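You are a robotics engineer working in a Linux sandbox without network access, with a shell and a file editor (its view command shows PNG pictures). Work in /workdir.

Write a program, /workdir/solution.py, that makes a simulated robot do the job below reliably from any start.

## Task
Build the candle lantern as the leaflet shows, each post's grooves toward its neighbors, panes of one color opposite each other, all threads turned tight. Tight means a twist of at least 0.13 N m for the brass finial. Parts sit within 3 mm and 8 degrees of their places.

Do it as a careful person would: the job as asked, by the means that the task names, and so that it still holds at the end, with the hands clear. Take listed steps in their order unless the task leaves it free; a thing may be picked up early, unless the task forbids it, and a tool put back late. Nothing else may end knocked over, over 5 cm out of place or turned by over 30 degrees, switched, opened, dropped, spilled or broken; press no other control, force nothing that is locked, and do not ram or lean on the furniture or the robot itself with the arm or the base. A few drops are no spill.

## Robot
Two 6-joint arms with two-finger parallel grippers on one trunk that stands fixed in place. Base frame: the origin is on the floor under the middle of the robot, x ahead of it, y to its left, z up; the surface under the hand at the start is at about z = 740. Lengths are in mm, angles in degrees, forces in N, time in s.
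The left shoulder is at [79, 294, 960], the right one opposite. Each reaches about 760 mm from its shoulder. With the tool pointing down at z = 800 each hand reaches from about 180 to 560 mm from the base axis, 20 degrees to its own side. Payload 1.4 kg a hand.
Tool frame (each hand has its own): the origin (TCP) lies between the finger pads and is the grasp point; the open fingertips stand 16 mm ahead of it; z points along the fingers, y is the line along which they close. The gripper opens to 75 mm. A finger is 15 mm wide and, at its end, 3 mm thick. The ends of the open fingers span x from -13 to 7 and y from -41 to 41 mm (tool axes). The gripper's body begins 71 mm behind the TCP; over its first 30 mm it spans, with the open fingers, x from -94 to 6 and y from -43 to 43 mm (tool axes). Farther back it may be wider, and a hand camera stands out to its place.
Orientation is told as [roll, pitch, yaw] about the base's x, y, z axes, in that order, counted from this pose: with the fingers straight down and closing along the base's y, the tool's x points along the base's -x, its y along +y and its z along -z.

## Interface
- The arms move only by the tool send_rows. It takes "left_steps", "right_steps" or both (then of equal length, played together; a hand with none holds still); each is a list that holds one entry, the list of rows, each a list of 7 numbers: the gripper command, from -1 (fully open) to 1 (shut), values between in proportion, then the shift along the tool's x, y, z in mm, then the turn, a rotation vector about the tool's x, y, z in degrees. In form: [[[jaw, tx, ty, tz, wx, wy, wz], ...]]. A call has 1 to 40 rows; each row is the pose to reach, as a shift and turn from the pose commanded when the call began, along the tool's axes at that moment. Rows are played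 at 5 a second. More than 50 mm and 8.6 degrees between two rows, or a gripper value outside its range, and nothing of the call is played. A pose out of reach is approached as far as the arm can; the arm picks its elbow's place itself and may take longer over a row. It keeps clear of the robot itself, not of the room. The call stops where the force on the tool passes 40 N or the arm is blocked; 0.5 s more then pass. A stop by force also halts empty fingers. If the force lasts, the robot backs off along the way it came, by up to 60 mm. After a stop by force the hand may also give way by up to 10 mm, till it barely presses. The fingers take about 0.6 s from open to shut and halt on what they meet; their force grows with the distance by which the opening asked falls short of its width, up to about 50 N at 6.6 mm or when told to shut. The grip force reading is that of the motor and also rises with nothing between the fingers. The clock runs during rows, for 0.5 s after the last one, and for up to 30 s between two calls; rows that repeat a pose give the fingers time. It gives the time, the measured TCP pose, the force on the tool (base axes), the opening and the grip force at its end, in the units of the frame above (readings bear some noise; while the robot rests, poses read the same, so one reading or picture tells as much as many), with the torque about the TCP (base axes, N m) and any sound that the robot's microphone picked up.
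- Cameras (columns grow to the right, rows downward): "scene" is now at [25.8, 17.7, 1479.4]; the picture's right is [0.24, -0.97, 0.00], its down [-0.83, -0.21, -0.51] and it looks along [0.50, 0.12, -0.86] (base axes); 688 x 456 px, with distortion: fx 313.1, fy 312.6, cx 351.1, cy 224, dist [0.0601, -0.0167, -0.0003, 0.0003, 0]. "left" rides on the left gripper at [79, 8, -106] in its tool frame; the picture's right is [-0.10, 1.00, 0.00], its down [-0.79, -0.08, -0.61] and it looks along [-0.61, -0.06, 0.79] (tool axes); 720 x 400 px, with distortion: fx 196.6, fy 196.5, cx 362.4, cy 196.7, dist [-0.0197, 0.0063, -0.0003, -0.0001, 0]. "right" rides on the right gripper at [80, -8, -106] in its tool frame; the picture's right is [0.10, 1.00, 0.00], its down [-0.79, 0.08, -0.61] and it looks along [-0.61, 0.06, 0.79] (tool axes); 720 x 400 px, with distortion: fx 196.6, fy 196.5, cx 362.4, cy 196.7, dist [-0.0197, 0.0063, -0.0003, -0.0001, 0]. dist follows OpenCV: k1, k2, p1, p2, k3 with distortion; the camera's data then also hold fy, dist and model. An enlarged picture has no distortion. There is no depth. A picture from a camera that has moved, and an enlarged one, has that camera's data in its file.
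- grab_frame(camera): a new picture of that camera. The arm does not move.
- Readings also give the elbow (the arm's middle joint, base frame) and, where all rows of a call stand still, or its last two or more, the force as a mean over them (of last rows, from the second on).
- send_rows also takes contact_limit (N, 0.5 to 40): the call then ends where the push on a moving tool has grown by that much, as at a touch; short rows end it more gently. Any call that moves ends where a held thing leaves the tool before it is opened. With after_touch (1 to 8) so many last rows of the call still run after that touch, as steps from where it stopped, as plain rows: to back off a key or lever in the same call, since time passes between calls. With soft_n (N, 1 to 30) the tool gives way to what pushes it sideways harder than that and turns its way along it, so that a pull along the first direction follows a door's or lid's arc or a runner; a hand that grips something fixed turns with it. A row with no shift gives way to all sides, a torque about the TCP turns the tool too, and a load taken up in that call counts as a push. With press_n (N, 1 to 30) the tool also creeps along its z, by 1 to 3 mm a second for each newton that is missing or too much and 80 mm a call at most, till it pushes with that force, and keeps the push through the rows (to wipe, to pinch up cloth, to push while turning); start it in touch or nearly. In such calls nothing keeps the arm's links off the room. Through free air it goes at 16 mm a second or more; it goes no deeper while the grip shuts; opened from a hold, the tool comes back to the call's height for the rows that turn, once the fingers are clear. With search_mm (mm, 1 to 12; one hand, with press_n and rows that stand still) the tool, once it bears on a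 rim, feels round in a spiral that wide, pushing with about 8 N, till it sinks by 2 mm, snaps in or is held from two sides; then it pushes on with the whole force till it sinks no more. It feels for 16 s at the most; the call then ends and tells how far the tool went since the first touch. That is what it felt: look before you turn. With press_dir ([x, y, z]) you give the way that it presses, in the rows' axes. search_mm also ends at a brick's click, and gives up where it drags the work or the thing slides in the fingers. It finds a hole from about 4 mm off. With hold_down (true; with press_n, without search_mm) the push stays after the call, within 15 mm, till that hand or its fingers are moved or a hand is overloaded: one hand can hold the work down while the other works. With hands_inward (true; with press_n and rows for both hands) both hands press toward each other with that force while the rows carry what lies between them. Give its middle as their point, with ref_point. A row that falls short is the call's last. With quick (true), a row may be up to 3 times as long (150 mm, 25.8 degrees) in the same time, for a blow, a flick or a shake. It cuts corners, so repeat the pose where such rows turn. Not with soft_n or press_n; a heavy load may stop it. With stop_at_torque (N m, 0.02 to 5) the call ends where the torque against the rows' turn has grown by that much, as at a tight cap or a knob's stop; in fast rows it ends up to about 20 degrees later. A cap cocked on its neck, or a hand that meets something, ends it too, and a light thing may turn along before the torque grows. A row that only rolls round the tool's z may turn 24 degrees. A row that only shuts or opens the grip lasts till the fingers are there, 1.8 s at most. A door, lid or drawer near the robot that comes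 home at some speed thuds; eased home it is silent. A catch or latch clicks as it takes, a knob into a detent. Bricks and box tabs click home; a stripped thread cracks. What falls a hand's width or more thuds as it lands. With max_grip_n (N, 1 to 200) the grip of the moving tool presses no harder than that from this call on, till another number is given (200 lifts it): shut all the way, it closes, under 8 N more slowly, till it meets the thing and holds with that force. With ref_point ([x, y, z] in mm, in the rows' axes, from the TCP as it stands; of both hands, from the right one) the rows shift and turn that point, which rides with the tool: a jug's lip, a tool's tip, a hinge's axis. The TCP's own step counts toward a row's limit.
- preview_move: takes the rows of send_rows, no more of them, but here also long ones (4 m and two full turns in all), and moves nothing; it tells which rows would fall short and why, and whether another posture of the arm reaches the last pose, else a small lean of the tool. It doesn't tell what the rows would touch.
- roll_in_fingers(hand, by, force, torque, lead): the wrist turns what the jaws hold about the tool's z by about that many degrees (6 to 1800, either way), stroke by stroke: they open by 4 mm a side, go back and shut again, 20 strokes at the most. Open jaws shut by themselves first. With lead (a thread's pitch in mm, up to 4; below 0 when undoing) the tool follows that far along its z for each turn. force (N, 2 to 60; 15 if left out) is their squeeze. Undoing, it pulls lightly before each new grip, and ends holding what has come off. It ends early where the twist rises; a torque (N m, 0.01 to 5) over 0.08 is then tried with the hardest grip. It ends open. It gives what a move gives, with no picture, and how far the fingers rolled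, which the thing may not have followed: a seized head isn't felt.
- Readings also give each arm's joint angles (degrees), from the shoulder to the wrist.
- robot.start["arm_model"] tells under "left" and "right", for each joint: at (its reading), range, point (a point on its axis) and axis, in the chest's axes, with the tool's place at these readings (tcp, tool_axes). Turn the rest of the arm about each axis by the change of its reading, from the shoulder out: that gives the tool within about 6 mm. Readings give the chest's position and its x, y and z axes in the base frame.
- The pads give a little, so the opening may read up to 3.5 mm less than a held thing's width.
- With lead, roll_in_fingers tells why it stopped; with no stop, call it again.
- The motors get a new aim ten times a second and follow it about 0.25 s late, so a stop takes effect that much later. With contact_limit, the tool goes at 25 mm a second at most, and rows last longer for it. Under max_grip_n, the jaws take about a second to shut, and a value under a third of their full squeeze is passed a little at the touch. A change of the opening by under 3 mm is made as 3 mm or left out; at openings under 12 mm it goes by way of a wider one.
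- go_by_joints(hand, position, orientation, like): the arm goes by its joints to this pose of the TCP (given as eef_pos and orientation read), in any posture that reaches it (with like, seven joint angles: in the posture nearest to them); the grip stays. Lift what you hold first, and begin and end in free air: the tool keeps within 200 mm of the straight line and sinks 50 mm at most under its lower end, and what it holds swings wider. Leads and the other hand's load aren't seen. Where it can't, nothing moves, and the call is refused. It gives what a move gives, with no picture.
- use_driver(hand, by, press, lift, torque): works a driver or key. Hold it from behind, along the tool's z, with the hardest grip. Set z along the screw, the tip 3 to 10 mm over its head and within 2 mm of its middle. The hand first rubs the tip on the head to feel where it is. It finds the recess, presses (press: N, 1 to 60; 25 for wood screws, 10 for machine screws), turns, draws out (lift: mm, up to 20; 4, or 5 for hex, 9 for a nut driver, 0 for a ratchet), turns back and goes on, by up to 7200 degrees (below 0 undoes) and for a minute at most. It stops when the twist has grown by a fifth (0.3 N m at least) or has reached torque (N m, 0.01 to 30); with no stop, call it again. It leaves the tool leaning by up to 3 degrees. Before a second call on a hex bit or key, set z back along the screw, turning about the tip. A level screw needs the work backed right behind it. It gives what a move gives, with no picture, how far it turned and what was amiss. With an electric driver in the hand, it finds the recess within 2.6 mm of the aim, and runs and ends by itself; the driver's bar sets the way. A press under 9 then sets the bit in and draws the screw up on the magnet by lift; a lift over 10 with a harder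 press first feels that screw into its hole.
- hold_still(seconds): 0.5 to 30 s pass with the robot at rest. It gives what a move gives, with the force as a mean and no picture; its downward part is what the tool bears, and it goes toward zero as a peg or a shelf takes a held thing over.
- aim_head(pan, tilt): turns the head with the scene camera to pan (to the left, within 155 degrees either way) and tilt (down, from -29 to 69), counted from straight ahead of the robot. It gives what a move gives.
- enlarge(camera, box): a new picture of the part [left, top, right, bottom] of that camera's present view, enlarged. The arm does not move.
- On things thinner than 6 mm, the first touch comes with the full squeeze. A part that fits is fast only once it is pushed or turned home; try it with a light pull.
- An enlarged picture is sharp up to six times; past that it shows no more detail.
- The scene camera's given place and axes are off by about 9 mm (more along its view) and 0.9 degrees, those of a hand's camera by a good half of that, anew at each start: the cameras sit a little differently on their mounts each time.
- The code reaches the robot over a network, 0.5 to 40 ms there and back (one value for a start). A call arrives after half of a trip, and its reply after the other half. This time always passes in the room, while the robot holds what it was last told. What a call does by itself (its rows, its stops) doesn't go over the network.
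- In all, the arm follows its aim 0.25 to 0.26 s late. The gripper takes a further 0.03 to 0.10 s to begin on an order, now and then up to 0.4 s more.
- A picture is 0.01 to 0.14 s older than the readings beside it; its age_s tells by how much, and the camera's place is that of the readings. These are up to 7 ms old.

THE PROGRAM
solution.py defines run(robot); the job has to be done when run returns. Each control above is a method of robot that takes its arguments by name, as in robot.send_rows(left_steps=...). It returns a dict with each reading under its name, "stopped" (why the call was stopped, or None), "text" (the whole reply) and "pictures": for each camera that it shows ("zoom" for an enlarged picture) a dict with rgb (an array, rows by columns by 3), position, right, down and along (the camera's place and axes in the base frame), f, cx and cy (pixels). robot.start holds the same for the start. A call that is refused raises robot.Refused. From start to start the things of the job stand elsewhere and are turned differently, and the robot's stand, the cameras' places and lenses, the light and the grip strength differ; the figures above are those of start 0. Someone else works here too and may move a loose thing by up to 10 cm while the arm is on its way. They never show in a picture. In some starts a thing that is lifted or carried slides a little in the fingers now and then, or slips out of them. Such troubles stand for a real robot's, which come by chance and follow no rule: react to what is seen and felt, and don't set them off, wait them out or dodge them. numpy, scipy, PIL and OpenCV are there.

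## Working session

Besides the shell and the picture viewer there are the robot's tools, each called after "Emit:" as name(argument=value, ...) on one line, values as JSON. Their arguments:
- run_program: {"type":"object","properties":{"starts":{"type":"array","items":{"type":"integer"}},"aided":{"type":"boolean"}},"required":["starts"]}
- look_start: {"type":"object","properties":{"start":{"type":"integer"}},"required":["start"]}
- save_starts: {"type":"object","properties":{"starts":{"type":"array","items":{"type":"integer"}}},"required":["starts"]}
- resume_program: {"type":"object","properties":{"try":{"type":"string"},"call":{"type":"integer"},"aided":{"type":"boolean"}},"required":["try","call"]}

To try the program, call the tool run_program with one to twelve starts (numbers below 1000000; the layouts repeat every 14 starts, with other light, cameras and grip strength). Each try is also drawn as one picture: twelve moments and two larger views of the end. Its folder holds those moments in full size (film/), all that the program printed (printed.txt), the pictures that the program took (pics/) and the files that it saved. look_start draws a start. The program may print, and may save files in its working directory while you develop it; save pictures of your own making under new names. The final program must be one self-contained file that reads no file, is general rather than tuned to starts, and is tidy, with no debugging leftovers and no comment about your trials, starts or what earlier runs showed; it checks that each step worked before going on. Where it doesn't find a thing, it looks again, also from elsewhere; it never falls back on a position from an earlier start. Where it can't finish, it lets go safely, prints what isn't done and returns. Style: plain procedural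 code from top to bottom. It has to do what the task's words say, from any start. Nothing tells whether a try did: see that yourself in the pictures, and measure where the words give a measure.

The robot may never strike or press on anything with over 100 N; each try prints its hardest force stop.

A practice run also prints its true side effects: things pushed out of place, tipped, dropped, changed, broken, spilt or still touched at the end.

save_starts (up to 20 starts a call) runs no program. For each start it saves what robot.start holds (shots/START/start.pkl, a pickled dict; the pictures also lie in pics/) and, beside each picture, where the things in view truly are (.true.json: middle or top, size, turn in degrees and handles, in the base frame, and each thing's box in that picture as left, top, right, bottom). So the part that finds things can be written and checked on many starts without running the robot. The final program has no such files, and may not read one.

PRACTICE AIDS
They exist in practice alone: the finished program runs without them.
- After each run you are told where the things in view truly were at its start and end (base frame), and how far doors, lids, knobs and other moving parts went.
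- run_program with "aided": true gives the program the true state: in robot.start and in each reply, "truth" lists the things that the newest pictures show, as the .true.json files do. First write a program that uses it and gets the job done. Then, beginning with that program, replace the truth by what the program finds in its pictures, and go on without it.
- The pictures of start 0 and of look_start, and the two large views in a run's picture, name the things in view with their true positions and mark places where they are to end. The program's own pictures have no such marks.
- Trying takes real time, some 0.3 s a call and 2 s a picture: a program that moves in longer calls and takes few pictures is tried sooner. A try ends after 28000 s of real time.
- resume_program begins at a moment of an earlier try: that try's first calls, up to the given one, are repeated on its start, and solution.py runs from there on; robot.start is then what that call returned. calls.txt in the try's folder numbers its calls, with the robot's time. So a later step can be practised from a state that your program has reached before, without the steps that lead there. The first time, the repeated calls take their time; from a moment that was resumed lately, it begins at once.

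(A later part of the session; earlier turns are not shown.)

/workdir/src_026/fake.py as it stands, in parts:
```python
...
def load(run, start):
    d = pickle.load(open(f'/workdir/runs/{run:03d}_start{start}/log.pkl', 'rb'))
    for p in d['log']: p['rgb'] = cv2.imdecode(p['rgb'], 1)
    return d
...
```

```bash
cd /workdir; ls shots | head -30; python3 -c "
import json,glob
f=sorted(glob.glob('shots/*/pics/*scene*.true.json')+glob.glob('shots/*/*scene*.true.json'))[0]
print(f)
d=json.load(open(f))
for t in (d if isinstance(d,list) else d.get('things',d)): print(json.dumps(t)[:400])"
```

```text
0
1
10
11
12
13
2
3
4
5
6
7
8
9
shots/0/pics/000_scene.true.json
{"name": "lantern base", "centre": [500.0, 213.0, 820.0], "size": [140.0, 140.0, 159.0], "yaw": -87.0, "tilt": 0, "foot_top_z": [740.0, 899.0], "box": [292, 156, 353, 231]}
{"name": "grooved post", "centre": [552.0, 37.0, 814.0], "size": [20.0, 20.0, 124.0], "yaw": -85.0, "tilt": 0, "foot_top_z": [752.0, 876.0], "box": [386, 168, 399, 204]}
{"name": "grooved post", "centre": [556.0, -13.0, 814.0], "size": [20.0, 20.0, 124.0], "yaw": -85.0, "tilt": 0, "foot_top_z": [752.0, 876.0], "box": [404, 171, 419, 206]}
{"name": "grooved post", "centre": [561.0, -62.0, 814.0], "size": [20.0, 20.0, 124.0], "yaw": -85.0, "tilt": 0, "foot_top_z": [752.0, 876.0], "box": [421, 173, 439, 209]}
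{"name": "grooved post", "centre": [565.0, -112.0, 814.0], "size": [20.0, 20.0, 124.0], "yaw": -85.0, "tilt": 0, "foot_top_z": [752.0, 876.0], "box": [443, 175, 461, 211]}
{"name": "candle cup", "centre": [603.0, 373.0, 749.0], "size": [50.0, 50.0, 18.0], "yaw": -162.0, "tilt": 0, "foot_top_z": [740.0, 758.0]}
{"name": "pillar candle", "centre": [349.0, 234.0, 774.0], "size": [40.0, 40.0, 69.0], "yaw": 71.0, "tilt": 0, "foot_top_z": [740.0, 809.0], "box": [287, 232, 308, 258]}
{"name": "pink pane", "centre": [370.0, 373.0, 808.0], "size": [89.0, 5.0, 119.0], "yaw": -53.0, "tilt": 2, "foot_top_z": [748.0, 867.0], "box": [218, 204, 267, 235]}
{"name": "teal pane", "centre": [442.0, 427.0, 808.0], "size": [89.0, 5.0, 119.0], "yaw": -53.0, "tilt": 2, "foot_top_z": [748.0, 867.0], "box": [212, 174, 256, 194]}
{"name": "pink pane", "centre": [410.0, 403.0, 808.0], "size": [89.0, 5.0, 119.0], "yaw": -53.0, "tilt": 2, "foot_top_z": [748.0, 867.0], "box": [214, 184, 256, 211]}
{"name": "teal pane", "centre": [482.0, 456.0, 808.0], "size": [89.0, 5.0, 119.0], "yaw": -53.0, "tilt": 2, "foot_top_z": [748.0, 867.0], "box": [207, 158, 255, 186]}
{"name": "top frame", "centre": [356.0, -18.0, 745.0], "size": [140.0, 140.0, 10.0], "yaw": -120.0, "tilt": 0, "foot_top_z": [740.0, 750.0], "box": [357, 234, 437, 310]}
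{"name": "brass finial", "centre": [415.0, -203.0, 752.0], "size": [22.0, 22.0, 25.0], "yaw": -11.0, "tilt": 0, "foot_top_z": [740.0, 765.0], "box": [470, 260, 477, 269]}
{"name": "brass finial", "centre": [615.0, 93.0, 752.0], "size": [22.0, 22.0, 25.0], "yaw": 78.0, "tilt": 0, "foot_top_z": [740.0, 765.0], "box": [370, 176, 379, 185]}
{"name": "brass finial", "centre": [497.0, -207.0, 752.0], "size": [22.0, 22.0, 25.0], "yaw": 117.0, "tilt": 0, "foot_top_z": [740.0, 765.0], "box": [473, 236, 481, 241]}
{"name": "brass finial", "centre": [669.0, -161.0, 752.0], "size": [22.0, 22.0, 25.0], "yaw": -103.0, "tilt": 0, "foot_top_z": [740.0, 765.0]}
```

View /workdir/runs/057_start121/film.png

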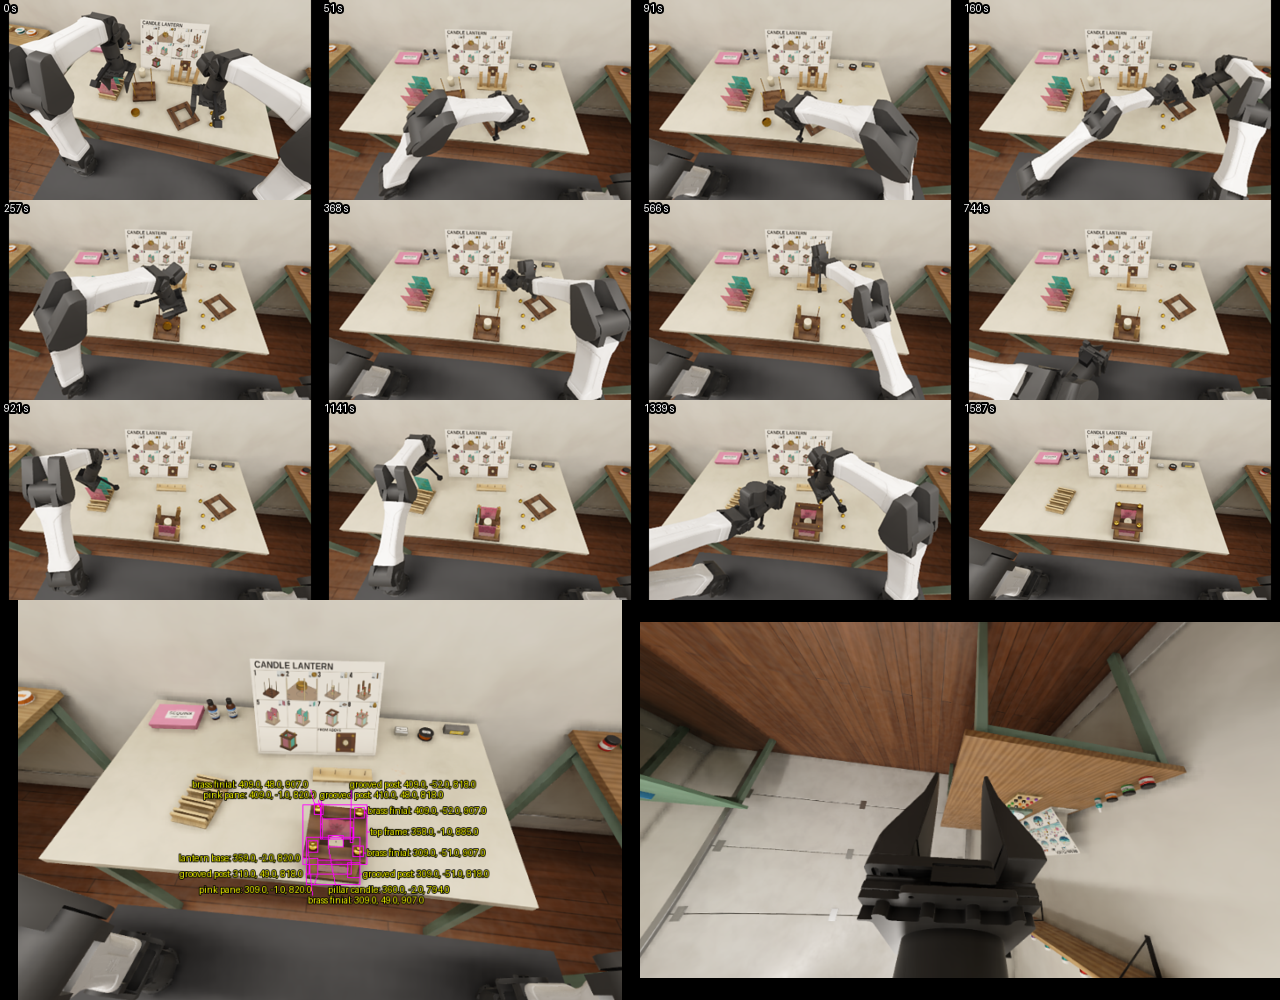

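```bash
cd /workdir/src; cat p6z_hunt.py
```

```text
# ---------------------------------------------------------------- finding things again, also parts that have fallen

# By how much a part may lean when it rests on something level.
RESTING = {'cup': (0, 90, 180), 'candle': (0, 90, 180), 'frame': (0,), 'base': (0,), 'post': (0, 90, 90, 90), 'finial': (0, 90, 118),
           **dict.fromkeys(PANES, (90,))}
SIGHTS = all_round(160)
PLAIN_EDGE = .3
LIKELY, SURE = .3, .65
HAND_DRIFT = np.repeat((1, .25), 3)
FLAT = pose((0, -PANE_HEIGHT / 2, 2.5), about(AHEAD, -90))


@lru_cache
def aspects(kind):
    """Points inside a shape and on it, and for each direction in SIGHTS its visible edges and how large it looks."""
    form, views = SHAPES[kind], []
    faces, corners = stack_faces(form.faces), np.vstack(form.solids)
    for sight in SIGHTS:
        eye = form.middle + 400 * sight
        points, ways = outline(form, eye, 1 + form.radius // 30)
        weights = unhidden(faces @ pose(eye), points - eye) * length(np.cross(ways, sight))
        picks = np.searchsorted(weights.cumsum(), weights.sum() * (np.arange(70) + .5) / 70)
        views.append((points[picks], ways[picks], weights.sum(), ConvexHull(corners @ np.linalg.svd([sight])[2][1:].T).volume))
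    points, ways, extent, area = map(np.array, zip(*views))
    inner = world.random.uniform(form.box.min(0), form.box.max(0), (1000, 3))
    inner = inner[((faces[..., :3] @ inner.T + faces[..., 3:]).max(1) < -.8).any(0)]
    return Record(points=points, ways=ways, extent=extent / extent.mean(), area=area / area.mean(), inner=inner[:50],
                  outer=np.vstack([thin(corners, 32), thin(form.skin, 50)]))


def clues(picture, colour):
    """What a picture shows that the known things do not explain: patches of a colour, and edges, coarse and fine."""
    faces, colours = solids_in(picture)
    cells = picture.size * 170 // picture.size[0]
    pixels = (np.stack(np.meshgrid(*map(np.arange, cells)), -1).reshape(-1, 2) + .5) * picture.size / cells
    seen = table_depth(picture, pixels)
    shares = piecewise(lambda part: entering(faces, part), seen, 1500)
    bare = np.where(room_on_table(apply(where(picture.camera), seen)) > 0, 'table', 'grey')
    behind = np.where(shares.min(1) < 1, colours[shares.argmin(1)], bare)

    def spread_out(values):
        return cv2.resize(values.reshape(cells[::-1]).astype(np.float32), picture.size, interpolation=cv2.INTER_NEAREST)

    paint = colour_map(picture, colour) - sum(spread_out(behind == c) * colour_map(picture, c) for c in COLOURS if c in behind)
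    paint *= 1 - cv2.dilate(spread_out((behind == 'grey') | (behind == colour)), np.ones((5, 5)))
    known = np.zeros((8, *picture.size[::-1]), np.uint8)
    for body in standing():
        points, normals = edges_in(picture, body, faces, 2)
        x, y = project(picture, points).astype(int).T
        for turn in (-1, 0, 1):
            known[(np.round(bearing(normals) / 22.5).astype(int) + turn) % 8, y, x] = 255
    edges = {}
    for blur in (10, 3):
        near = np.array([cv2.dilate(layer, np.ones((blur + 5,) * 2)) > 0 for layer in known]) | (spread_out(behind == 'grey') > 0)
        edges[blur] = np.where(near, np.minimum(edge_map(picture, blur), int(255 * PLAIN_EDGE)), edge_map(picture, blur))
    picture.maps.clear()
    return Record(picture=picture, back=inverse(where(picture.camera)), paint=paint, edges=edges,
                  depth=spread_out(seen[:, 2] * np.minimum(shares.min(1), 1)))


def evidence(clue, kind, T, blur):
    """How much a picture speaks for a part in each of these poses; what is hidden counts neither for nor against."""
    picture, look, C = clue.picture, aspects(kind), clue.back @ T
    view = ((inverse(C)[:, :3, 3] - SHAPES[kind].middle) @ SIGHTS.T).argmax(1)

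    def shows(seen):
        return inside(picture, seen, 0) & (seen[..., 2] < lookup(picture, clue.depth, seen) + 6)

    inner, seen = apply(C, look.inner), apply(C, look.points[view])
    layer = sector(picture, seen, apply(C, look.points[view] + look.ways[view]))
    edge = (lookup(picture, clue.edges[blur], seen, layer) / 255 - PLAIN_EDGE) * shows(seen)
    paint = lookup(picture, clue.paint, inner) * shows(inner)
    return paint.mean(-1) * look.area[view] + 1.5 * edge.mean(-1) * look.extent[view]


def relief(bodies):
    """A map of the table: for each square mm, the height of those of the bodies that stand there."""
    heights = np.full((1400, 1000), TABLE, np.float32)
    for solid in sorted((apply(where(b), s) for b in bodies for s in b.shape.solids), key=lambda s: s[:, 2].max()):
        cv2.fillConvexPoly(heights, cv2.convexHull((solid[:, :2] + (0, 700)).astype(np.int32)), solid[:, 2].max())
    return heights


def on_map(values, points):
    x, y = np.moveaxis(np.nan_to_num(points[..., :2]), -1, 0)
    return values[np.clip(y + 700, 0, 1399).astype(int), np.clip(x, 0, 999).astype(int)]


def supports():
    """The relief of all that a part may rest on."""
    return cv2.erode(relief(standing()), np.ones((5, 5)))


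def gap_under(kind, T, heights):
    """How far a part in these poses could sink; below zero it lies too deep."""
    points = apply(T, aspects(kind).outer)
    return (points[..., 2] - on_map(heights, points)).min(-1)


def berths(kind):
    """Where a part of this kind can sit in something: pairs of that thing and the pose in it."""
    places = [('base', SEATS.get(kind, ()))] + [('holder', PEG_SEATS)] * (kind == 'post') + [('rack', SLOT_SEATS)] * (kind in PANES)
    return [(world.bodies[name], seat) for name, seats in places for seat in seats if found(world.bodies[name])]


def may_fall(body):
    return body.kind in RESTING and (body.kind != 'base' or body.dropped)


def about_middle(kind, axes):
    return pose(SHAPES[kind].middle, axes) @ pose(-SHAPES[kind].middle)


def middle_of(kind, T):
    return apply(T, [SHAPES[kind].middle])[..., 0, :]


def random_poses(kind, places):
    """Poses of a part with its middle at these places: half of them as on something level, half of them leaning."""
    count, random = len(places), world.random
    spin = about(UP, random.choice((0, 90, 180, 270), count) * (kind == 'post'))
    axes = about(UP, random.uniform(0, 360, count)) @ about(AHEAD, random.choice(RESTING[kind], count)) @ spin
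    lean = about(AHEAD, random.choice((0, 0, 25, 90), count) * random.uniform(0, 1, count))
    return pose(places, about(UP, random.uniform(0, 360, count)) @ lean @ axes) @ pose(-SHAPES[kind].middle)


def likeliest(pictures, body, places, count):
    """The poses of a lost part that explain the pictures best, and their scores: random guesses, bred for some rounds.

    It also gives the likeliest of the poses in which the part would sit in something.
    """
    kind, heights, found_clues = body.kind, supports(), [clues(picture, body.shape.colour) for picture in pictures]
    turns = [*QUARTERS, *upright(BASE_TOP * UP - POCKET_FLOOR * UP, ALL_ROUND)] if kind == 'post' else QUARTERS
    seats = np.array([where(parent) @ seat @ turn for parent, seat in berths(kind) for turn in turns] + [NOWHERE])
    near = max(body.shape.radius / 4, 12)

    def lowered(T):
        return piecewise(lambda part: raised(part, -gap_under(kind, part, heights)), T, 2000)

    def score(T, blur):
        seated = cKDTree(middle_of(kind, seats)).query(middle_of(kind, T))[0] < 5
        unlikely = np.minimum(np.abs(gap_under(kind, T, heights)) / (20 if len(pictures) == 1 else 80), .15 if len(pictures) > 1 else 1)
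        return np.mean([evidence(clue, kind, T, blur) for clue in found_clues], 0) - unlikely * ~seated

    def fittest(T, scores, groups, each):
        """The best few of each of the best groups of like poses."""
        marks, chosen = np.hstack([middle_of(kind, T), T[:, :3, 2] * near]), []
        left = np.argsort(-scores)
        while len(left) and len(chosen) < groups:
            like = length(marks[left] - marks[left[0]]) < near
            chosen.append(left[like][:each])
            left = left[~like]
        return np.concatenate(chosen)

    T = np.concatenate([seats, lowered(random_poses(kind, places))])
    for step, groups, blur in ((1, 120, 10), (.7, 60, 10), (.5, 30, 10), (.35, 20, 10), (.25, 12, 3), (.15, 10, 3), (.1, 8, 3), (.06, 8, 3)):
        T = T[fittest(T, piecewise(lambda part: score(part, blur), T, 2000), groups, 3)]
        parents = T[world.random.integers(len(T), size=3000)]
        sixes = world.random.normal(0, step, (3000, 6)) * np.repeat((7, 14), 3) * (world.random.uniform(size=(3000, 6)) < .6)
        middles = middle_of(kind, parents)
        children = pose(middles) @ from_six(sixes) @ pose(-middles) @ parents
        T = np.concatenate([T, children[:1500], lowered(children[1500:])])
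    scores = piecewise(lambda part: score(part, 3), T, 2000)
    best = fittest(T, scores, count, 1)
    return Record(poses=T[best], scores=scores[best], seat=seats[(score(seats, 10) + score(seats, 3)).argmax()],
                  score=lambda pose_: score(pose_[None], 3)[0])


def wick_shows(pictures, T):
    """How clearly the pictures show a wick on a candle in the pose T."""
    total = 0
    for picture in pictures:
        seen = apply(inverse(where(picture.camera)) @ T, np.arange(70., 76)[:, None] * UP)
        if inside(picture, seen, 9).all() and unhidden(blockers(picture), seen).all():
            across = np.arange(-4, 4.1, .25)[:, None, None] * unit(np.cross(seen[-1] - seen[0], seen[0]))
            light = np.log(lookup(picture, picture.smooth, seen + across).mean((1, 2)) + 8)
            left, right = light[:-14] - light[7:-7], light[14:] - light[7:-7]
            total += np.sqrt(np.maximum(left * right, 0).max()) - .05
    return total


def lies_flat(body):
    return body.kind in PANES and abs(where(body)[2, 1]) > .9993 and middle_of(body.kind, where(body))[2] < TABLE + 5.5


def settle_in(body):
    """Notes how a part that was found lies: in a seat, upright on the table, or fallen."""
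    if body.kind not in ROUND + ('base',) and lean_of(body.local) > 90:
        body.local = body.local @ FLIPS[body.kind]
    for parent, seat in berths(body.kind):
        miss = inverse(where(parent) @ seat) @ body.local
        if lean_of(miss) < 6 and length(miss[:2, 3]) < 4 and abs(miss[2, 3]) < 8:
            attach(body, parent)
            return
    body.fallen = lean_of(body.local) > (3 if body.shape.radius > 90 else 7) or abs(body.local[2, 3] - TABLE) > 4 or body.kind in PANES
    if not body.fallen:
        body.local = upright((*middle_of(body.kind, body.local)[:2], TABLE), yaw_of(body.local))
    elif lies_flat(body):
        body.local = upright((*middle_of(body.kind, body.local)[:2], TABLE), bearing(body.local[:3, 2]) - 90) @ FLAT
    elif body.kind in ROUND:
        body.local = body.local @ upright(yaw=bearing(body.local[2, :2]))


FLIPS = {kind: about_middle(kind, about(unit(AHEAD + LEFT * (kind == 'post')), 180)) for kind in RESTING}


def free_hands():
    return [hand for hand, arm in world.arms.items() if arm.calibrated and not load_of(hand)]


def inspect(body, T, least=LIKELY):
    """Looks from three sides at a place where a lost part may lie, about in the pose T. Gives whether it is there."""
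    middle, points = middle_of(body.kind, T), apply(T, aspects(body.kind).inner[:12])
    region = middle + all_round(14) * (body.shape.radius + 30)
    before, body.local = snap('scene', region, 0), T
    for hand in sorted(free_hands(), key=lambda h: length(middle - shoulder(h))):
        watch(hand, points, unit(np.array([.2, -SIDE[hand], -1])), ignore=[body])
    body.local = NOWHERE
    pictures = [snap(hand, region, 0) for hand in free_hands() if in_view(hand, hand_pose(hand), points).mean() > .5]
    seen = apply(inverse(where(before.camera)), np.vstack([points, region]))
    pictures.append(max(snap('scene', region, 0), before, key=lambda picture: unhidden(stack_faces(picture.robot), seen).sum()))
    return recognise(pictures, body, T, least)


def recognise(pictures, body, T, least):
    """Fits a lost part to close pictures of the place round the pose T. Gives whether it is there."""
    def fitted(guess, freedom, bonus):
        body.local = guess
        share = fit(pictures, [body], {body.name: freedom}, (4, 3, 2, 1.5)).overall
        return Record(pose=body.local, share=share, score=guesses.score(body.local) + bonus)

    fit(pictures, standing(), {hand + ' hand': HAND_DRIFT for hand in SIDE}, (8, 6, 4, 3, 2))
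    places = middle_of(body.kind, T) + world.random.normal(0, 8 + body.shape.radius / 6, (25000, 3))
    guesses = likeliest(pictures, body, places, 4)
    alike = QUARTERS if body.kind == 'post' else [pose(), FLIPS[body.kind]] if body.kind in ROUND else [pose()]
    fits = [fitted(guess @ turn, np.repeat((3, 4), 3), 0) for guess in guesses.poses[guesses.scores > guesses.scores[0] - .25] for turn in alike]
    if guesses.score(guesses.seat) > max(LIKELY, guesses.scores[0] - .35):
        fits += [fitted(guesses.seat @ turn, on_table(.3, 2, 1, .3), .25) for turn in (QUARTERS if body.kind == 'post' else [pose()])]
    best = max(fits, key=lambda f: f.score + f.share)
    body.local = best.pose
    if body.kind == 'candle':
        body.local = max(best.pose, best.pose @ FLIPS['candle'], key=lambda T: wick_shows(pictures, T))
    merit = best.score + max(best.share - .55, 0) - .2 * (len(pictures) == 1)
    if merit > least and best.share > .35 and room_on_table(middle_of(body.kind, best.pose)) > -5:
        settle_in(body)
    else:
        body.local = NOWHERE
        body.hints.append(best)
    return found(body)


def find_lost(picture, lost, leads=()):
    """Looks for lost things all over a picture, and inspects the places where parts may lie, the likeliest first."""
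    leads = list(leads)
    for body in [b for b in lost if not found(b)]:
        if not may_fall(body):
            find(picture, body)
            continue
        places = world.random.uniform(WORK_AREA.min(0), WORK_AREA.max(0), (200000, 3))
        if body.last is not None:
            places[:60000] = middle_of(body.kind, body.last) + world.random.normal(0, 80, (60000, 3))
        places[:, 2], reach = TABLE, 660 + body.shape.radius / 2
        places = places[(distance_to_arms(places) < reach) & (room_on_table(places) > -10)]
        places = np.vstack([places[inside(picture, apply(inverse(where(picture.camera)), places), -40)][:90000], places[:1]])
        guesses = likeliest([picture], body, places, 8)
        leads += [(score, body, T) for score, T in zip(guesses.scores, guesses.poses) if score > LIKELY and distance_to_arms(middle_of(body.kind, T)) < reach]
    tried = []
    for _, body, T in sorted(leads, key=lambda lead: -lead[0]):
        place = middle_of(body.kind, T)
        before = [p for kind, p in tried if kind == body.kind]
        if not found(body) and len(before) < (2 if body.sought else 5) and all(length(place - p) > 30 for p in before):
            tried.append((body.kind, place))
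            inspect(body, T, SURE)


def seek_from_above(lost):
    """Looks for things with the hand cameras, first where the scene camera cannot see."""
    points = WORK_AREA[(distance_to_arms(WORK_AREA) < 720) & (room_on_table(WORK_AREA) > 10)] + 12 * UP
    points = points[floor_points().query(points[:, :2])[0] > 12]
    hidden = ~in_sight(spot(world.bodies['scene']), points, surroundings('left', postures=[]))
    points = np.vstack([thin(points[hidden], 110), thin(points, 90)])
    weights = np.where(np.arange(len(points)) < min(hidden.sum(), 110), 1, .15)
    for body in [b for b in lost if b.last is not None]:
        weights *= 1 + 4 * (length(points[:, :2] - body.last[:2, 3]) < 130)
    for _ in range(8 if free_hands() else 0):
        if all(map(found, lost)):
            break
        park_both()
        views = {hand: best_view(hand, points, weights) for hand in free_hands()}
        hand = max(views, key=lambda h: views[h][1] @ weights)
        joints, shown = views[hand]
        weights[shown] *= .05
        if shown.any() and try_travel(hand, joints, 35):
            settle(hand)
            find_lost(mosaic(hand, np.vstack([points[shown] + offset for offset in prism(rectangle(30, 30), -12, 60)])), lost)


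def resurvey(suspect=None):
    """With both arms aside, checks that the things are where the model has them, and seeks those that are not.

    A thing that stays hidden is not sought in earnest again until it is needed.
    """
    park_both()
    rest()
    for root in [b for b in standing() if b.parent is None]:
        shown = in_sight(spot(world.bodies['scene']), thin(skin_points([root]), 60), surroundings('left', family(root)))
        if root.fallen or ((root.kind not in ROUND or shown.mean() > .5) and not confirm('scene', root)):
            lose(root)
    if suspect:
        suspect.sought = False
        if may_fall(suspect) and any(suspect is b for b in standing()):
            lose(suspect)
    lost = sorted((b for b in things() if b.parent is None and not found(b)), key=may_fall)
    wanted = [b for b in lost if not b.sought]
    if lost:
        traces = [b for b in wanted if may_fall(b) and b.last is not None]
        find_lost(overview(), lost, [(SURE, b, raised(b.last, -max(gap_under(b.kind, b.last, supports()), 0))) for b in traces])
    if not all(map(found, wanted)):
        seek_from_above(wanted)
    for body in wanted:
        if not found(body) and body.hints and (body is suspect or body.dropped):
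            inspect(body, max(body.hints, key=lambda hint: hint.score).pose)
        body.sought = not found(body)
    park_both()
```

```bash
cd /workdir/src; cat p3_move.py
```

```text
# ---------------------------------------------------------------- moving

def command(name, **arguments):
    try:
        reply = getattr(world.robot, name)(**arguments)
    except world.robot.Refused as refusal:
        raise Trouble('the robot refused: %s' % refusal)
    if 'clock' in reply:
        world.reply = reply
        note_readings()
    return reply


def read_pose(hand):
    axes = Rotation.from_euler('xyz', world.reply[hand + '_orientation'], degrees=True).as_matrix()
    return pose(world.reply[hand + '_eef_pos'], axes @ FINGERS_DOWN)


def note_readings():
    for hand, arm in world.arms.items():
        joints = solve_joints(hand, read_pose(hand))
        if np.isnan(joints).any():
            joints = np.delete(world.reply[hand + '_joint angles'], 2)
        arm.readings, arm.joints = joints, true_joints(hand, joints, arm.errors)
        arm.opening = world.reply[hand + '_grip_width']
        arm.force = np.array(world.reply[hand + '_force'])
        arm.body.local = tool_at(hand, arm.joints)
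        arm.body.shape = hand_shape(SIDE[hand], round(max(arm.opening, 0)))


def hand_pose(hand):
    return world.arms[hand].body.local


def aim_of(hand):
    """The true pose that the arm was last told to take."""
    arm = world.arms[hand]
    readings = solve_joints(hand, arm.aim)
    return hand_pose(hand) if np.isnan(readings).any() else tool_at(hand, true_joints(hand, readings, arm.errors))


def load_of(hand):
    return next((b for b in things() if b.parent is world.arms[hand].grip), None)


def astray(hand, aim, give):
    miss = to_six(inverse(aim) @ read_pose(hand))
    return length(miss[:3]) > give or length(miss[3:]) > .8 * give


def play(hand, joints, give=10., **options):
    """Sends the arm through these true joint angles. Gives the reason if it was stopped, or fell short by more than give."""
    arm = world.arms[hand]
    if np.isnan(joints).any():
        raise Trouble('a pose is out of reach')
    poses = chain(hand, joints - deviation(hand, joints, arm.errors))[0]
    for first in range(0, len(poses), 40):
        part = poses[first:first + 40]
        rows = [[arm.jaw] + row for row in to_six(inverse(arm.aim) @ part).tolist()]
        stopped = command('send_rows', **{hand + '_steps': [rows]}, **options)['stopped']
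        if not stopped and astray(hand, part[-1], give):
            rest()
            stopped = 'it fell short' if astray(hand, part[-1], give) else None
        if stopped:
            note_stop(hand, part, stopped)
            return stopped
        arm.aim = part[-1]
    return None


def note_stop(hand, poses, reason):
    """After a stop the commanded pose is the measured one; after a touch that was asked for, it lies on the rows' line."""
    arm = world.arms[hand]
    ends = np.concatenate([arm.aim[None], poses])
    arm.aim, arm.rests = read_pose(hand), 1
    if 'as was asked' in reason:
        line = np.concatenate([ends[:1]] + [between(a, b, .3) for a, b in zip(ends, ends[1:])])[:, :3, 3]
        arm.aim[:3, 3] = line[length(line - arm.aim[:3, 3]).argmin()]


def settle(hand):
    """Lets the arm come to rest. Rows count from the commanded pose, which is not told: the readings refine it."""
    arm = world.arms[hand]
    rest()
    arm.rests = min(arm.rests + 1, 12)
    gain = np.repeat((max(1 / arm.rests, .6), 1 / arm.rests), 3)
    arm.aim = arm.aim @ from_six(gain * to_six(inverse(arm.aim) @ read_pose(hand)))


def glide(hand, T, step=20., **options):
    """Moves the tool along a straight line."""
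    return play(hand, joints_for(hand, between(aim_of(hand), T, step)), **options)


def set_jaws(hand, opening, rows=1, **options):
    arm = world.arms[hand]
    arm.jaw = float(np.clip(1 - 2 * opening / 75, -1, 1))
    command('send_rows', **{hand + '_steps': [[[arm.jaw, 0, 0, 0, 0, 0, 0]] * rows]}, **options)


def rest(seconds=.5):
    command('hold_still', seconds=seconds)


def as_read(hand, joints):
    """Points on the hand and the middles of the arm's balls, where the robot itself takes them to be."""
    T, points = chain(hand, joints - deviation(hand, joints, world.arms[hand].errors))
    return apply(T, hand_shape(SIDE[hand], 60).skin[::11]), along_links(points)[..., 7:, :]


def surroundings(hand, ignore=(), postures=None):
    """Points on all that this arm must keep clear of. The other arm counts as it stands, or in these postures."""
    other, ball = OTHER[hand], skin_of(prism(circle(BALL, count=6), -BALL / 2, BALL / 2), 30)
    points = [skin_points(standing_but(ignore))]
    middles = [(0, 0, z) for z in range(750, 1450, 50)] + [shoulder(h) - z * UP for h in SIDE for z in (0, 50, 100)]
    guarded = [NOWHERE[None, :3, 3]]
    for joints in [world.arms[other].joints] if postures is None else postures:
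        move = tool_at(other, joints) @ inverse(hand_pose(other))
        points.append(apply(move, skin_points(family(world.arms[other].body))))
        middles += list(arm_balls(other, joints))
        skin, links = as_read(other, joints)
        guarded += [skin, (links[:, None] + ball).reshape(-1, 3)]
    points = np.vstack(points + [(np.array(middles)[:, None] + ball).reshape(-1, 3)])
    return Record(points=points, tree=cKDTree(points), guarded=cKDTree(np.vstack(guarded)))


def stack_faces(faces):
    most = max(len(f) for f in faces)
    return np.array([f[np.arange(most) % len(f)] for f in faces])


def bulk(solids):
    corners = np.vstack(solids)
    return Record(faces=stack_faces([faces_of(s) for s in solids]), corners=corners, low=corners.min(0), high=corners.max(0))


def hand_bulk(hand, opening):
    return bulk(hand_shape(SIDE[hand], round(opening)).solids)


def loaded_bulk(hand):
    arm = world.arms[hand]
    loads = [apply(inverse(hand_pose(hand)) @ where(b), b.shape.box) for b in family(arm.body)[1:]]
    return bulk(arm.body.shape.solids + loads)


def guard_gap(hand, joints, around):
    """How far the arm is from the zones round the pedestal and the other arm, which the robot will not enter."""
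    skin, links = as_read(hand, joints)
    gaps = [(np.abs(skin) - PEDESTAL).max(-1).min(-1)]
    gaps += [around.guarded.query(p, distance_upper_bound=reach + 25)[0].min(-1) - reach for p, reach in ((skin, 54), (links, 54 + BALL))]
    return np.min(gaps, 0)


def clearance(hand, joints, mover, around, most=30.):
    """For each set of joint angles, the gap between the arm and the table or the points around, up to most."""
    T = tool_at(hand, joints)
    height = apply(T, mover.corners)[..., 2].min(-1) - TABLE
    gaps = np.minimum(np.minimum(height + 3, 3 * height - 2), most)
    gaps = np.minimum(gaps, around.tree.query(arm_balls(hand, joints)[:, 8:], distance_upper_bound=BALL + most)[0].min(-1) - BALL)
    gaps = np.minimum(gaps, 3 * guard_gap(hand, joints, around))
    middles = apply(T, [(mover.low + mover.high) / 2])[:, 0]
    for i, near in enumerate(around.tree.query_ball_point(middles, length(mover.high - mover.low) / 2 + most)):
        points = apply(inverse(T[i]), around.points[near])
        points = points[((points > mover.low - most) & (points < mover.high + most)).all(-1)]
        if len(points):
            gaps[i] = min(gaps[i], (mover.faces[..., :3] @ points.T + mover.faces[..., 3:]).max(1).min())
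    return gaps


def sweep(hand, joints):
    """The places of the tool, the camera side of the hand and the elbow: their travel measures a move."""
    T, points = chain(hand, joints)
    return np.concatenate([apply(T, [(0, 0, 0), (90, 0, -110), (-90, 0, -60)]), points[..., 1:2, :]], -2)


def joint_steps(hand, start, end, step, turn=7.5):
    fine = start + (end - start) * np.linspace(0, 1, 13)[:, None]
    T = chain(hand, fine)[0]
    count = 12 * max(length(np.diff(sweep(hand, fine), axis=0)).max() / step,
                     length(to_six(inverse(T[:-1]) @ T[1:])[:, 3:]).max() / turn, 1e-3)
    count = int(np.ceil(count))
    return start + (end - start) * (np.arange(1, count + 1) / count)[:, None]


def hazard(hand, ways, room):
    """A cost for carrying the load through joint angles.

    It grows where the load would fall far if it slipped, or off the table, or among the things that the map room shows.
    """
    shares = np.linspace(0, 1, 6)[:, None]
    joints = ways[..., :-1, None, :] * (1 - shares) + ways[..., 1:, None, :] * shares
    corners = apply(tool_at(hand, joints) @ inverse(grasp_of(hand)), load_of(hand).shape.box)
    middles, heights = corners.mean(-2), corners[..., 2].min(-1) - TABLE
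    risks = 1 + np.maximum(heights - 75, 0) / 15 + np.maximum(70 - heights, 0) / 40
    risks += np.maximum(80 - room_on_table(middles), 0) / 5 + np.clip(40 - on_map(room, middles), 0, 90) / 12
    steps = length(np.diff(middles, axis=-2)) + np.abs(np.diff(joints, axis=-2)).max(-1)
    return (steps * (risks[..., 1:] + risks[..., :-1])).sum((-1, -2))


def lessen_hazard(hand, way, passable):
    """Bends a free way, point by point, so that the load stays low and over the bare table."""
    room = floor_room(standing())
    while len(way) < 6:
        k = length(np.diff(sweep(hand, way), axis=0)).max(-1).argmax()
        way = np.insert(way, k + 1, (way[k] + way[k + 1]) / 2, 0)
    for reach in (70, 50, 35, 25, 15):
        for k in range(1, len(way) - 1):
            bends = np.repeat(way[None, k - 1:k + 2], 80, 0)
            bends[1:, 1] += world.random.uniform(0, 1, (79, 1)) ** 2 * (way[world.random.choice((k - 1, k + 1), 79)] - way[k])
            bends[1:, 1] = joints_for(hand, pose(world.random.normal(0, (reach / 2, reach / 2, reach), (79, 3))) @ tool_at(hand, bends[1:, 1]))
            gains = hazard(hand, bends[0], room) - hazard(hand, bends, room)
            better = np.flatnonzero((slack(hand, bends[:, 1]) > 4) & (gains > 5))
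            for before, bend, after in bends[better[np.argsort(-gains[better])]][::len(better) // 5 + 1]:
                if passable(bend, after) and passable(before, bend):
                    way[k] = bend
                    break
    return way


def detour(hand, ends, free, passable):
    """The shortest passable way between two sets of joint angles through random ones, or None."""
    for spread in (12, 25, 40):
        share = np.clip(world.random.uniform(-.3, 1.3, (90, 1)), 0, 1)
        vias = ends[0] + (ends[1] - ends[0]) * share + world.random.normal((0, -1, 0, 0, 0, 0), .7, (90, 6)) * spread
        vias = np.vstack([vias, *joints_for(hand, raised(tool_at(hand, ends), spread * np.array([[1], [3]])))])
        vias = vias[slack(hand, vias) > 2]
        nodes = np.vstack([ends, vias[free(vias)]])
        places = sweep(hand, nodes)
        cost = length(places[:, None] - places).max(-1) + np.abs(nodes[:, None] - nodes).max(-1) + 20
        cost[0, 1] = cost[1, 0] = np.inf
        checked = set()
        for _ in range(60):
            distance, before = dijkstra(cost, indices=1, return_predecessors=True)
            if np.isinf(distance[0]):
                break
            way = [0]
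            while way[-1] != 1:
                way.append(before[way[-1]])
            for a, b in zip(way, way[1:]):
                if (a, b) not in checked and not passable(nodes[a], nodes[b]):
                    cost[a, b] = cost[b, a] = np.inf
                    break
                checked.add((a, b))
            else:
                return nodes[way]
    return None


def find_route(hand, goal, margin):
    """The joint angles at the corners of a free way to the goal, or None."""
    start = world.arms[hand].joints
    mover, around = loaded_bulk(hand), surroundings(hand)
    ends = np.array([start, goal])
    end_gaps, end_sweeps = clearance(hand, ends, mover, around, margin), sweep(hand, ends)

    def free(joints):
        away = length(sweep(hand, joints)[:, None] - end_sweeps).max(-1)
        need = np.minimum((np.maximum(end_gaps, -1) - 2 + .15 * away).min(-1), margin)
        return clearance(hand, joints, mover, around, margin) >= need - 1e-6

    def passable(a, b):
        steps = joint_steps(hand, a, b, 14.)
        return all(free(steps[k::4]).all() for k in range(min(4, len(steps))))

    way = ends if passable(start, goal) else detour(hand, ends, free, passable)
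    return lessen_hazard(hand, way, passable) if way is not None and load_of(hand) else way


def forget_drift(hand):
    """Drops the correction that the last look made to the arm's pose: it holds only near there."""
    arm = world.arms[hand]
    arm.errors = arm_errors(hand, arm.errors.values)
    note_readings()


def try_travel(hand, goal, margin):
    """Takes the arm to these joint angles, round all that is known. Gives whether it got there."""
    for _ in range(2):
        forget_drift(hand)
        route = None if np.isnan(goal).any() else find_route(hand, goal, margin)
        if route is None:
            return False
        step = 30. if load_of(hand) else 45.
        stopped = play(hand, np.vstack([joint_steps(hand, a, b, step) for a, b in zip(route, route[1:])]))
        check_hold(hand)
        if not stopped:
            return True
        if stopped != 'it fell short' or length(world.arms[hand].force) > 10:
            raise Trouble('the %s arm was stopped: %s' % (hand, stopped))
    return False


def travel(hand, goal):
    if not (try_travel(hand, goal, 22) or try_travel(hand, goal, 12)):
        raise Trouble('no free way for the %s arm' % hand)


def park(hand):
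    """Swings the arm aside, out of the way and out of the scene camera's view."""
    goal = joints_for(hand, tool(shoulder(hand) + (20, 270 * SIDE[hand], 90), 85 * SIDE[hand], 30))
    if np.abs(goal - world.arms[hand].joints).max() > 10:
        travel(hand, goal)


def park_both():
    """Parks the empty hand first; one that is boxed in has its turn after the other."""
    first, second = sorted(SIDE, key=lambda hand: load_of(hand) is not None)
    try:
        park(first)
    except Trouble:
        park(second)
        park(first)
    park(second)


def begin(robot):
    world.robot, world.reply = robot, robot.start
    world.bodies.clear()
    for camera, picture in robot.start['pictures'].items():
        world.lenses[camera] = Record(size=np.array(picture['rgb'].shape[1::-1]), f=picture['f'],
                                      centre=np.array([picture['cx'], picture['cy']]), k1=picture.get('dist', [0])[0],
                                      table=np.array([210., 205., 185.]))
    for hand in SIDE:
        body = add_body(hand + ' hand', 'hand', read_pose(hand))
        mount = inverse(read_pose(hand)) @ camera_pose(robot.start['pictures'][hand])
        add_body(hand, 'camera', mount, body)
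        world.arms[hand] = Record(body=body, grip=add_body(hand + ' grip', 'grip', pose(), body), mount=mount,
                                  aim=read_pose(hand), rests=1, jaw=-1., calibrated=False, goal=None, tries=0,
                                  errors=arm_errors(hand, ERROR_MEAN))
    note_readings()
```

```bash
cd /workdir/src; cat p8_act.py
```

```text
# ---------------------------------------------------------------- taking and placing

# How far a load may have slid in the fingers: across them, toward a finger and downward, and its turns about these ways.
SLIDE = np.array([1, .6, 3, 1, 2, 1])


def leeway(body, unsure):
    """How far a body may lie from where the model has it."""
    turn = 1e-3 if body.kind in ROUND else 1.5
    if lies_flat(body):
        return np.array([3, 1e-3, 3, 1e-3, 2, 1e-3])
    if body.fallen:
        return np.repeat((1.5, 2), 3)
    if body.parent is None:
        return on_table(3, turn)
    if body.parent.kind == 'rack':
        return np.array([1, .3, 1e-3, 1.5, .1, .2])
    return on_table(1, 2 * turn, 3, 1) if unsure else on_table(.3, turn, .3, .2)


def sound_height(pictures, post):
    """The long edges of a post fit at any height, so this tries whether its ends lie lower."""
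    start, local, tries = where(post), post.local, []
    for drop in (0, 5, 10, 15):
        put(post, raised(start, -drop))
        support = fit(pictures, [post], {post.name: on_table(.3, .3, 2, .2)}, (3, 2, 1.2)).support[2]
        tries.append((support, post.local) if drop else (support + .25, local))
    post.local = max(tries, key=lambda pair: pair[0])[1]


def flatten(hand, pane):
    """A pane lies flat between the pads: takes out of the model what it has beyond a degree and a millimetre."""
    T = inverse(hand_pose(hand)) @ where(pane)
    skew = np.cross(T[:3, 1] * np.sign(T[1, 1]), LEFT)
    T = pose(axes=about(unit(skew), max(np.degrees(length(skew)) - 1, 0))) @ T
    offset = T[:3, 3] @ T[:3, 1] * np.sign(T[1, 1])
    put(pane, hand_pose(hand) @ pose((np.clip(offset, -1, 1) - offset) * LEFT) @ T)


def look(hand, subject):
    """Fits the hands, the load and a thing on the table to new pictures of all cameras that face them."""
    arm, load = world.arms[hand], load_of(hand)
    settle(hand)
    check_hold(hand)
    if load and load.kind in PANES:
        flatten(hand, load)
    held, root = family(arm.body)[1:], subject and lineage(subject)[-1]
    fixed = family(root) if root else []
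    points = corners_of(held + fixed)
    hands = [h for h in SIDE if h == hand or in_view(h, hand_pose(h), skin_points(held + fixed)).mean() > .08]
    pictures = [snap(h, points, 16) for h in hands] + [snap('scene', points, 6)]
    freedom = {**{h + ' hand': HAND_DRIFT for h in hands}, **{b.name: leeway(b, b is subject) for b in fixed}}
    if load:
        T = where(load)
        put(arm.grip, upright(hand_pose(hand)[:3, 3], bearing(hand_pose(hand)[:3, 1]) - 90))
        put(load, T)
        freedom[arm.grip.name] = SLIDE
    before = {name: world.bodies[name].local for name in freedom}
    for doubt in (1, 2.5, 4):
        if root and doubt > 1:
            search(pictures, fixed, root, leeway(root, True) * doubt, 5, 400)
            if subject is not root:
                search(pictures, [subject], subject, leeway(subject, True) * doubt / 2, 4, 300)
        if load:
            fit(pictures, fixed, freedom, (6, 4))
            search(pictures, held, arm.grip, SLIDE * doubt * (.5, .6, .9, .6, .8, .6), 5, 400)
        result = fit(pictures, fixed + held, freedom, (6, 4, 3, 2, 1.5, 1.2))
        missing = [b for b in (load, root, subject) if b and (result.share[b.name] < .5 if result.count[b.name] >= 12 else b is not root or b is subject)]
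        if not missing:
            for h in hands:
                errors = world.arms[h].errors
                errors.root = hand_pose(h) @ inverse(before[h + ' hand']) @ errors.root
            for post in [b for b in (load, subject) if b and b.kind == 'post' and not b.fallen]:
                sound_height(pictures, post)
            return pictures
        for name, local in before.items():
            world.bodies[name].local = local
    raise Trouble('the %s is not where it was' % missing[0].name, missing[0])


def grips(hand, body):
    """Whether the fingers stand as far apart as they do on this body."""
    width = HANDLING[body.kind].width
    return max(width - 4.2, 2.2) < world.arms[hand].opening


def check_hold(hand):
    """Notices a load that has left the fingers."""
    load = load_of(hand)
    if load and not grips(hand, load):
        lose(load)
        load.dropped = True
        raise Trouble('the %s slipped out of the fingers' % load.name)


def feel_way(hand, T, step, limit):
    """Moves the tool straight to T, or until something is in the way. Gives the distance that is left."""
    left = length(hand_pose(hand)[:3, 3] - T[:3, 3])
    while glide(hand, T, step, contact_limit=limit):
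        check_hold(hand)
        before, left = left, length(hand_pose(hand)[:3, 3] - T[:3, 3])
        if before - left < 3 or left < 5:
            return left
    return 0.


def slide_to(hand, T, step=15.):
    stopped = glide(hand, T, step)
    check_hold(hand)
    if stopped:
        raise Trouble('the %s arm was stopped: %s' % (hand, stopped))


def reach_down(hand, body, T, hover):
    """Lowers the open fingers from this height over the grasp T to either side of a body."""
    slide_to(hand, withdrawn(T, hover - 5))
    if feel_way(hand, withdrawn(T, 5), 5, 6) > 3 or feel_way(hand, T, 1.5, 4) > 3.5:
        raise Trouble('something is in the way of the fingers at the %s' % body.name, body)


def pinch(hand, body, force=None):
    set_jaws(hand, 0, 1, max_grip_n=force or HANDLING[body.kind].force)
    rest()
    if not grips(hand, body) or world.arms[hand].opening > HANDLING[body.kind].width + 2.5:
        raise Trouble('the fingers did not get the %s' % body.name, body)


def take(body, plan):
    """Grips a body. Gives the level to which the hand has to rise with it."""
    hand, body.local = plan.hand, body.local @ plan.twin
    pick = plan.grasp @ plan.skew
    hover = hover_height(body, where(body) @ pick, host_of(body))
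    park(OTHER[hand])
    set_jaws(hand, plan.opening)
    travel(hand, joints_for(hand, withdrawn(where(body) @ pick, hover)))
    pictures = look(hand, body)
    if body.kind == 'post' and body.last is not None and not body.fallen and face_grooves(pictures, body):
        raise Trouble('the %s faces another way' % body.name)
    reach_down(hand, body, where(body) @ pick, hover)
    pinch(hand, body)
    put(body, hand_pose(hand) @ plan.skew @ inverse(hand_pose(hand)) @ where(body))
    attach(body, world.arms[hand].grip)
    return aim_of(hand)[2, 3] + max(lift_height(body), hover)


def draw_out(hand, stand, height=40):
    """Sets the load upright and draws it out of the rack or the holder. If that comes along, both are set back."""
    load, place = load_of(hand), stand.local
    start = upright(spot(load), yaw_of(where(load))) @ grasp_of(hand)
    slide_to(hand, start, 3)
    slide_to(hand, raised(start, height), 6)
    rest()
    pictures, scores = [snap(camera, corners_of([stand]), 20) for camera in (hand, 'scene')], []
    for lift in (0, height):
        stand.local = raised(place, lift)
        scores.append(search(pictures, [stand], stand, on_table(2, 1, 1 + lift / 10, .2 + lift / 12), 5))
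    stand.local = place
    if scores[1] > scores[0]:
        if feel_way(hand, start, 3, 5) < 6:
            release(hand, stand)
        raise Trouble('the %s came along with the %s' % (stand.name, load.name))


def release(hand, parent):
    body = load_of(hand)
    set_jaws(hand, HANDLING[body.kind].opening, 2)
    attach(body, parent)
    body.fallen, body.dropped = body.fallen and parent is None, False
    if parent is None and not body.fallen:
        body.local = upright((*spot(body)[:2], TABLE), yaw_of(where(body)))


def miss_of(body, parent, target):
    """How far a body lies from its target: shift and turn in the target's frame."""
    miss = inverse(in_room(parent, target)) @ where(body)
    return to_six(miss @ upright(yaw=-yaw_of(miss)) if body.kind in ROUND else miss)


def over(hand, goal, target, height):
    """The pose of the hand in which its load is this high over its target."""
    return raised(in_room(goal.parent, target), height) @ grasp_of(hand)


def line_up(hand, goal, target):
    """Brings the load to just above its place, until the pictures show it in line."""
    body = load_of(hand)
    for _ in range(4):
        slide_to(hand, over(hand, goal, target, max(miss_of(body, goal.parent, target)[2] - 1, goal.entry + 5)), 5)
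        feel_way(hand, over(hand, goal, target, goal.entry + 5), 4, 4)
        look(hand, goal.parent)
        if length(miss_of(body, goal.parent, target)[:2]) < 1:
            break


def lead_in(hand, goal, target, hover):
    """With the other hand watching, lines the load up with its place and feels it in."""
    body, path = load_of(hand), over(hand, goal, target, np.linspace(0, hover, 4))
    mouth = apply(raised(in_room(goal.parent, target), goal.entry - 20), prism(body.shape.box[:4, :2] * .5, 0, 50))
    watch(OTHER[hand], mouth, path[0, :3, 1], joints_for(hand, path))
    look(hand, goal.parent)
    if hover > goal.entry + 40:
        slide_to(hand, over(hand, goal, target, hover - 4), 5)
        feel_way(hand, over(hand, goal, target, goal.entry + 14), 8, 6)
        look(hand, goal.parent)
    for attempt in range(8):
        line_up(hand, goal, target)
        aside = pose(np.append(world.random.normal(0, .25 * min(attempt, 4), 2), 0))
        feel_way(hand, aside @ over(hand, goal, target, goal.entry + 2.5), 3, 3)
        feel_way(hand, aside @ over(hand, goal, target, max(goal.entry - 8, -1)), 1.5, 3)
        look(hand, goal.parent)
        miss = miss_of(body, goal.parent, target)
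        if miss[2] < goal.entry - 2.2 and length(miss[:2]) < 3:
            return
        slide_to(hand, raised(aim_of(hand), 6), 5)
    raise Trouble('the %s does not go in' % body.name)


def seat(hand, goal, target):
    """Lowers the load until it stands. Where it sticks on the way, it is eased and set straight."""
    body = load_of(hand)
    for _ in range(4):
        height = miss_of(body, goal.parent, target)[2]
        if height < 12 or feel_way(hand, over(hand, goal, target, 10), 5, 8) < 5 or goal.parent is None:
            feel_way(hand, over(hand, goal, target, -2.5), 1.5, 4)
            return
        slide_to(hand, raised(aim_of(hand), 3), 3)
        look(hand, goal.parent)
        slide_to(hand, over(hand, goal, target, miss_of(body, goal.parent, target)[2]), 3)
    raise Trouble('the %s sticks' % body.name)


def shift_directly(hand, goal, target):
    """Lifts the load a little, if at all, and moves it straight to its place."""
    start, grasp = where(load_of(hand)), grasp_of(hand)
    end = in_room(goal.parent, target)
    way = np.concatenate([between(start, raised(start, goal.entry), 3), raised(between(start, end, 8, 5), goal.entry)])
    stopped = play(hand, joints_for(hand, way @ grasp))
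    check_hold(hand)
    if stopped:
        raise Trouble('the %s arm was stopped: %s' % (hand, stopped))
    if goal.entry:
        look(hand, goal.parent)
        seat(hand, goal, target)


def carry(body, goal, plan):
    """Takes a body, unless it is in a hand already, brings it to its target and looks at the result."""
    hand, target, arm, stand = plan.hand, plan.target, world.arms[plan.hand], body.parent
    arm.goal, level = goal, 0
    if not holder_of(body):
        arm.tries, level = 0, take(body, plan)
    if stand and stand.kind in ('rack', 'holder'):
        draw_out(hand, stand)
    if goal.direct:
        shift_directly(hand, goal, target)
    else:
        slide_to(hand, raised(aim_of(hand), max(level - aim_of(hand)[2, 3], 0)), 6)
        hover = approach_height(body, in_room(goal.parent, target), grasp_of(hand), goal.parent)
        travel(hand, joints_for(hand, over(hand, goal, target, hover)))
        if goal.entry:
            lead_in(hand, goal, target, hover)
        seat(hand, goal, target)
    release(hand, goal.parent)
    slide_to(hand, withdrawn(aim_of(hand), hover_height(body, hand_pose(hand), goal.parent)), 10)
    if not body.fallen:
        look(hand, body)
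        return
    lose(body)
    if not inspect(body, body.last):
        raise Trouble('the %s is not where it was set down' % body.name)


def way_out(hand):
    """Joint angles that lift the hand straight up until it and its load are free, and whether the arm reaches so far."""
    load, heights = load_of(hand), np.arange(1, 220, 6.)
    least = max(lift_height(load) if load else 0, TABLE + 150 - hand_pose(hand)[2, 3])
    joints = joints_for(hand, raised(hand_pose(hand), heights))
    joints = joints[:np.append(slack(hand, joints) < -4, True).argmax()]
    if len(joints) == 0:
        return joints, True
    gaps = clearance(hand, joints, loaded_bulk(hand), surroundings(hand), 14)
    merits = np.minimum(gaps, 14) + np.minimum(heights[:len(joints)], least) / 10
    return joints[:merits.argmax() + 1], gaps[merits.argmax()] > 3


def back_out(hand):
    """Frees the hand. A load that it cannot lift clear is left where it is; that one is given back."""
    arm, load = world.arms[hand], load_of(hand)
    joints, free = way_out(hand)
    left = load if load and (arm.goal.direct or not free) else None
    if left:
        release(hand, arm.goal.parent)
        joints, _ = way_out(hand)
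    elif not load and arm.jaw > .99:
        set_jaws(hand, min(arm.opening + 16, 75), 2)
    if len(joints) > 1:
        play(hand, joints, contact_limit=15)
    return left


def regroup(suspect):
    """After trouble: frees and lifts the hands and looks over the table again."""
    for hand in SIDE:
        try:
            check_hold(hand)
        except Trouble as trouble:
            print(trouble)
        suspect = back_out(hand) or suspect
    resurvey(suspect)
```

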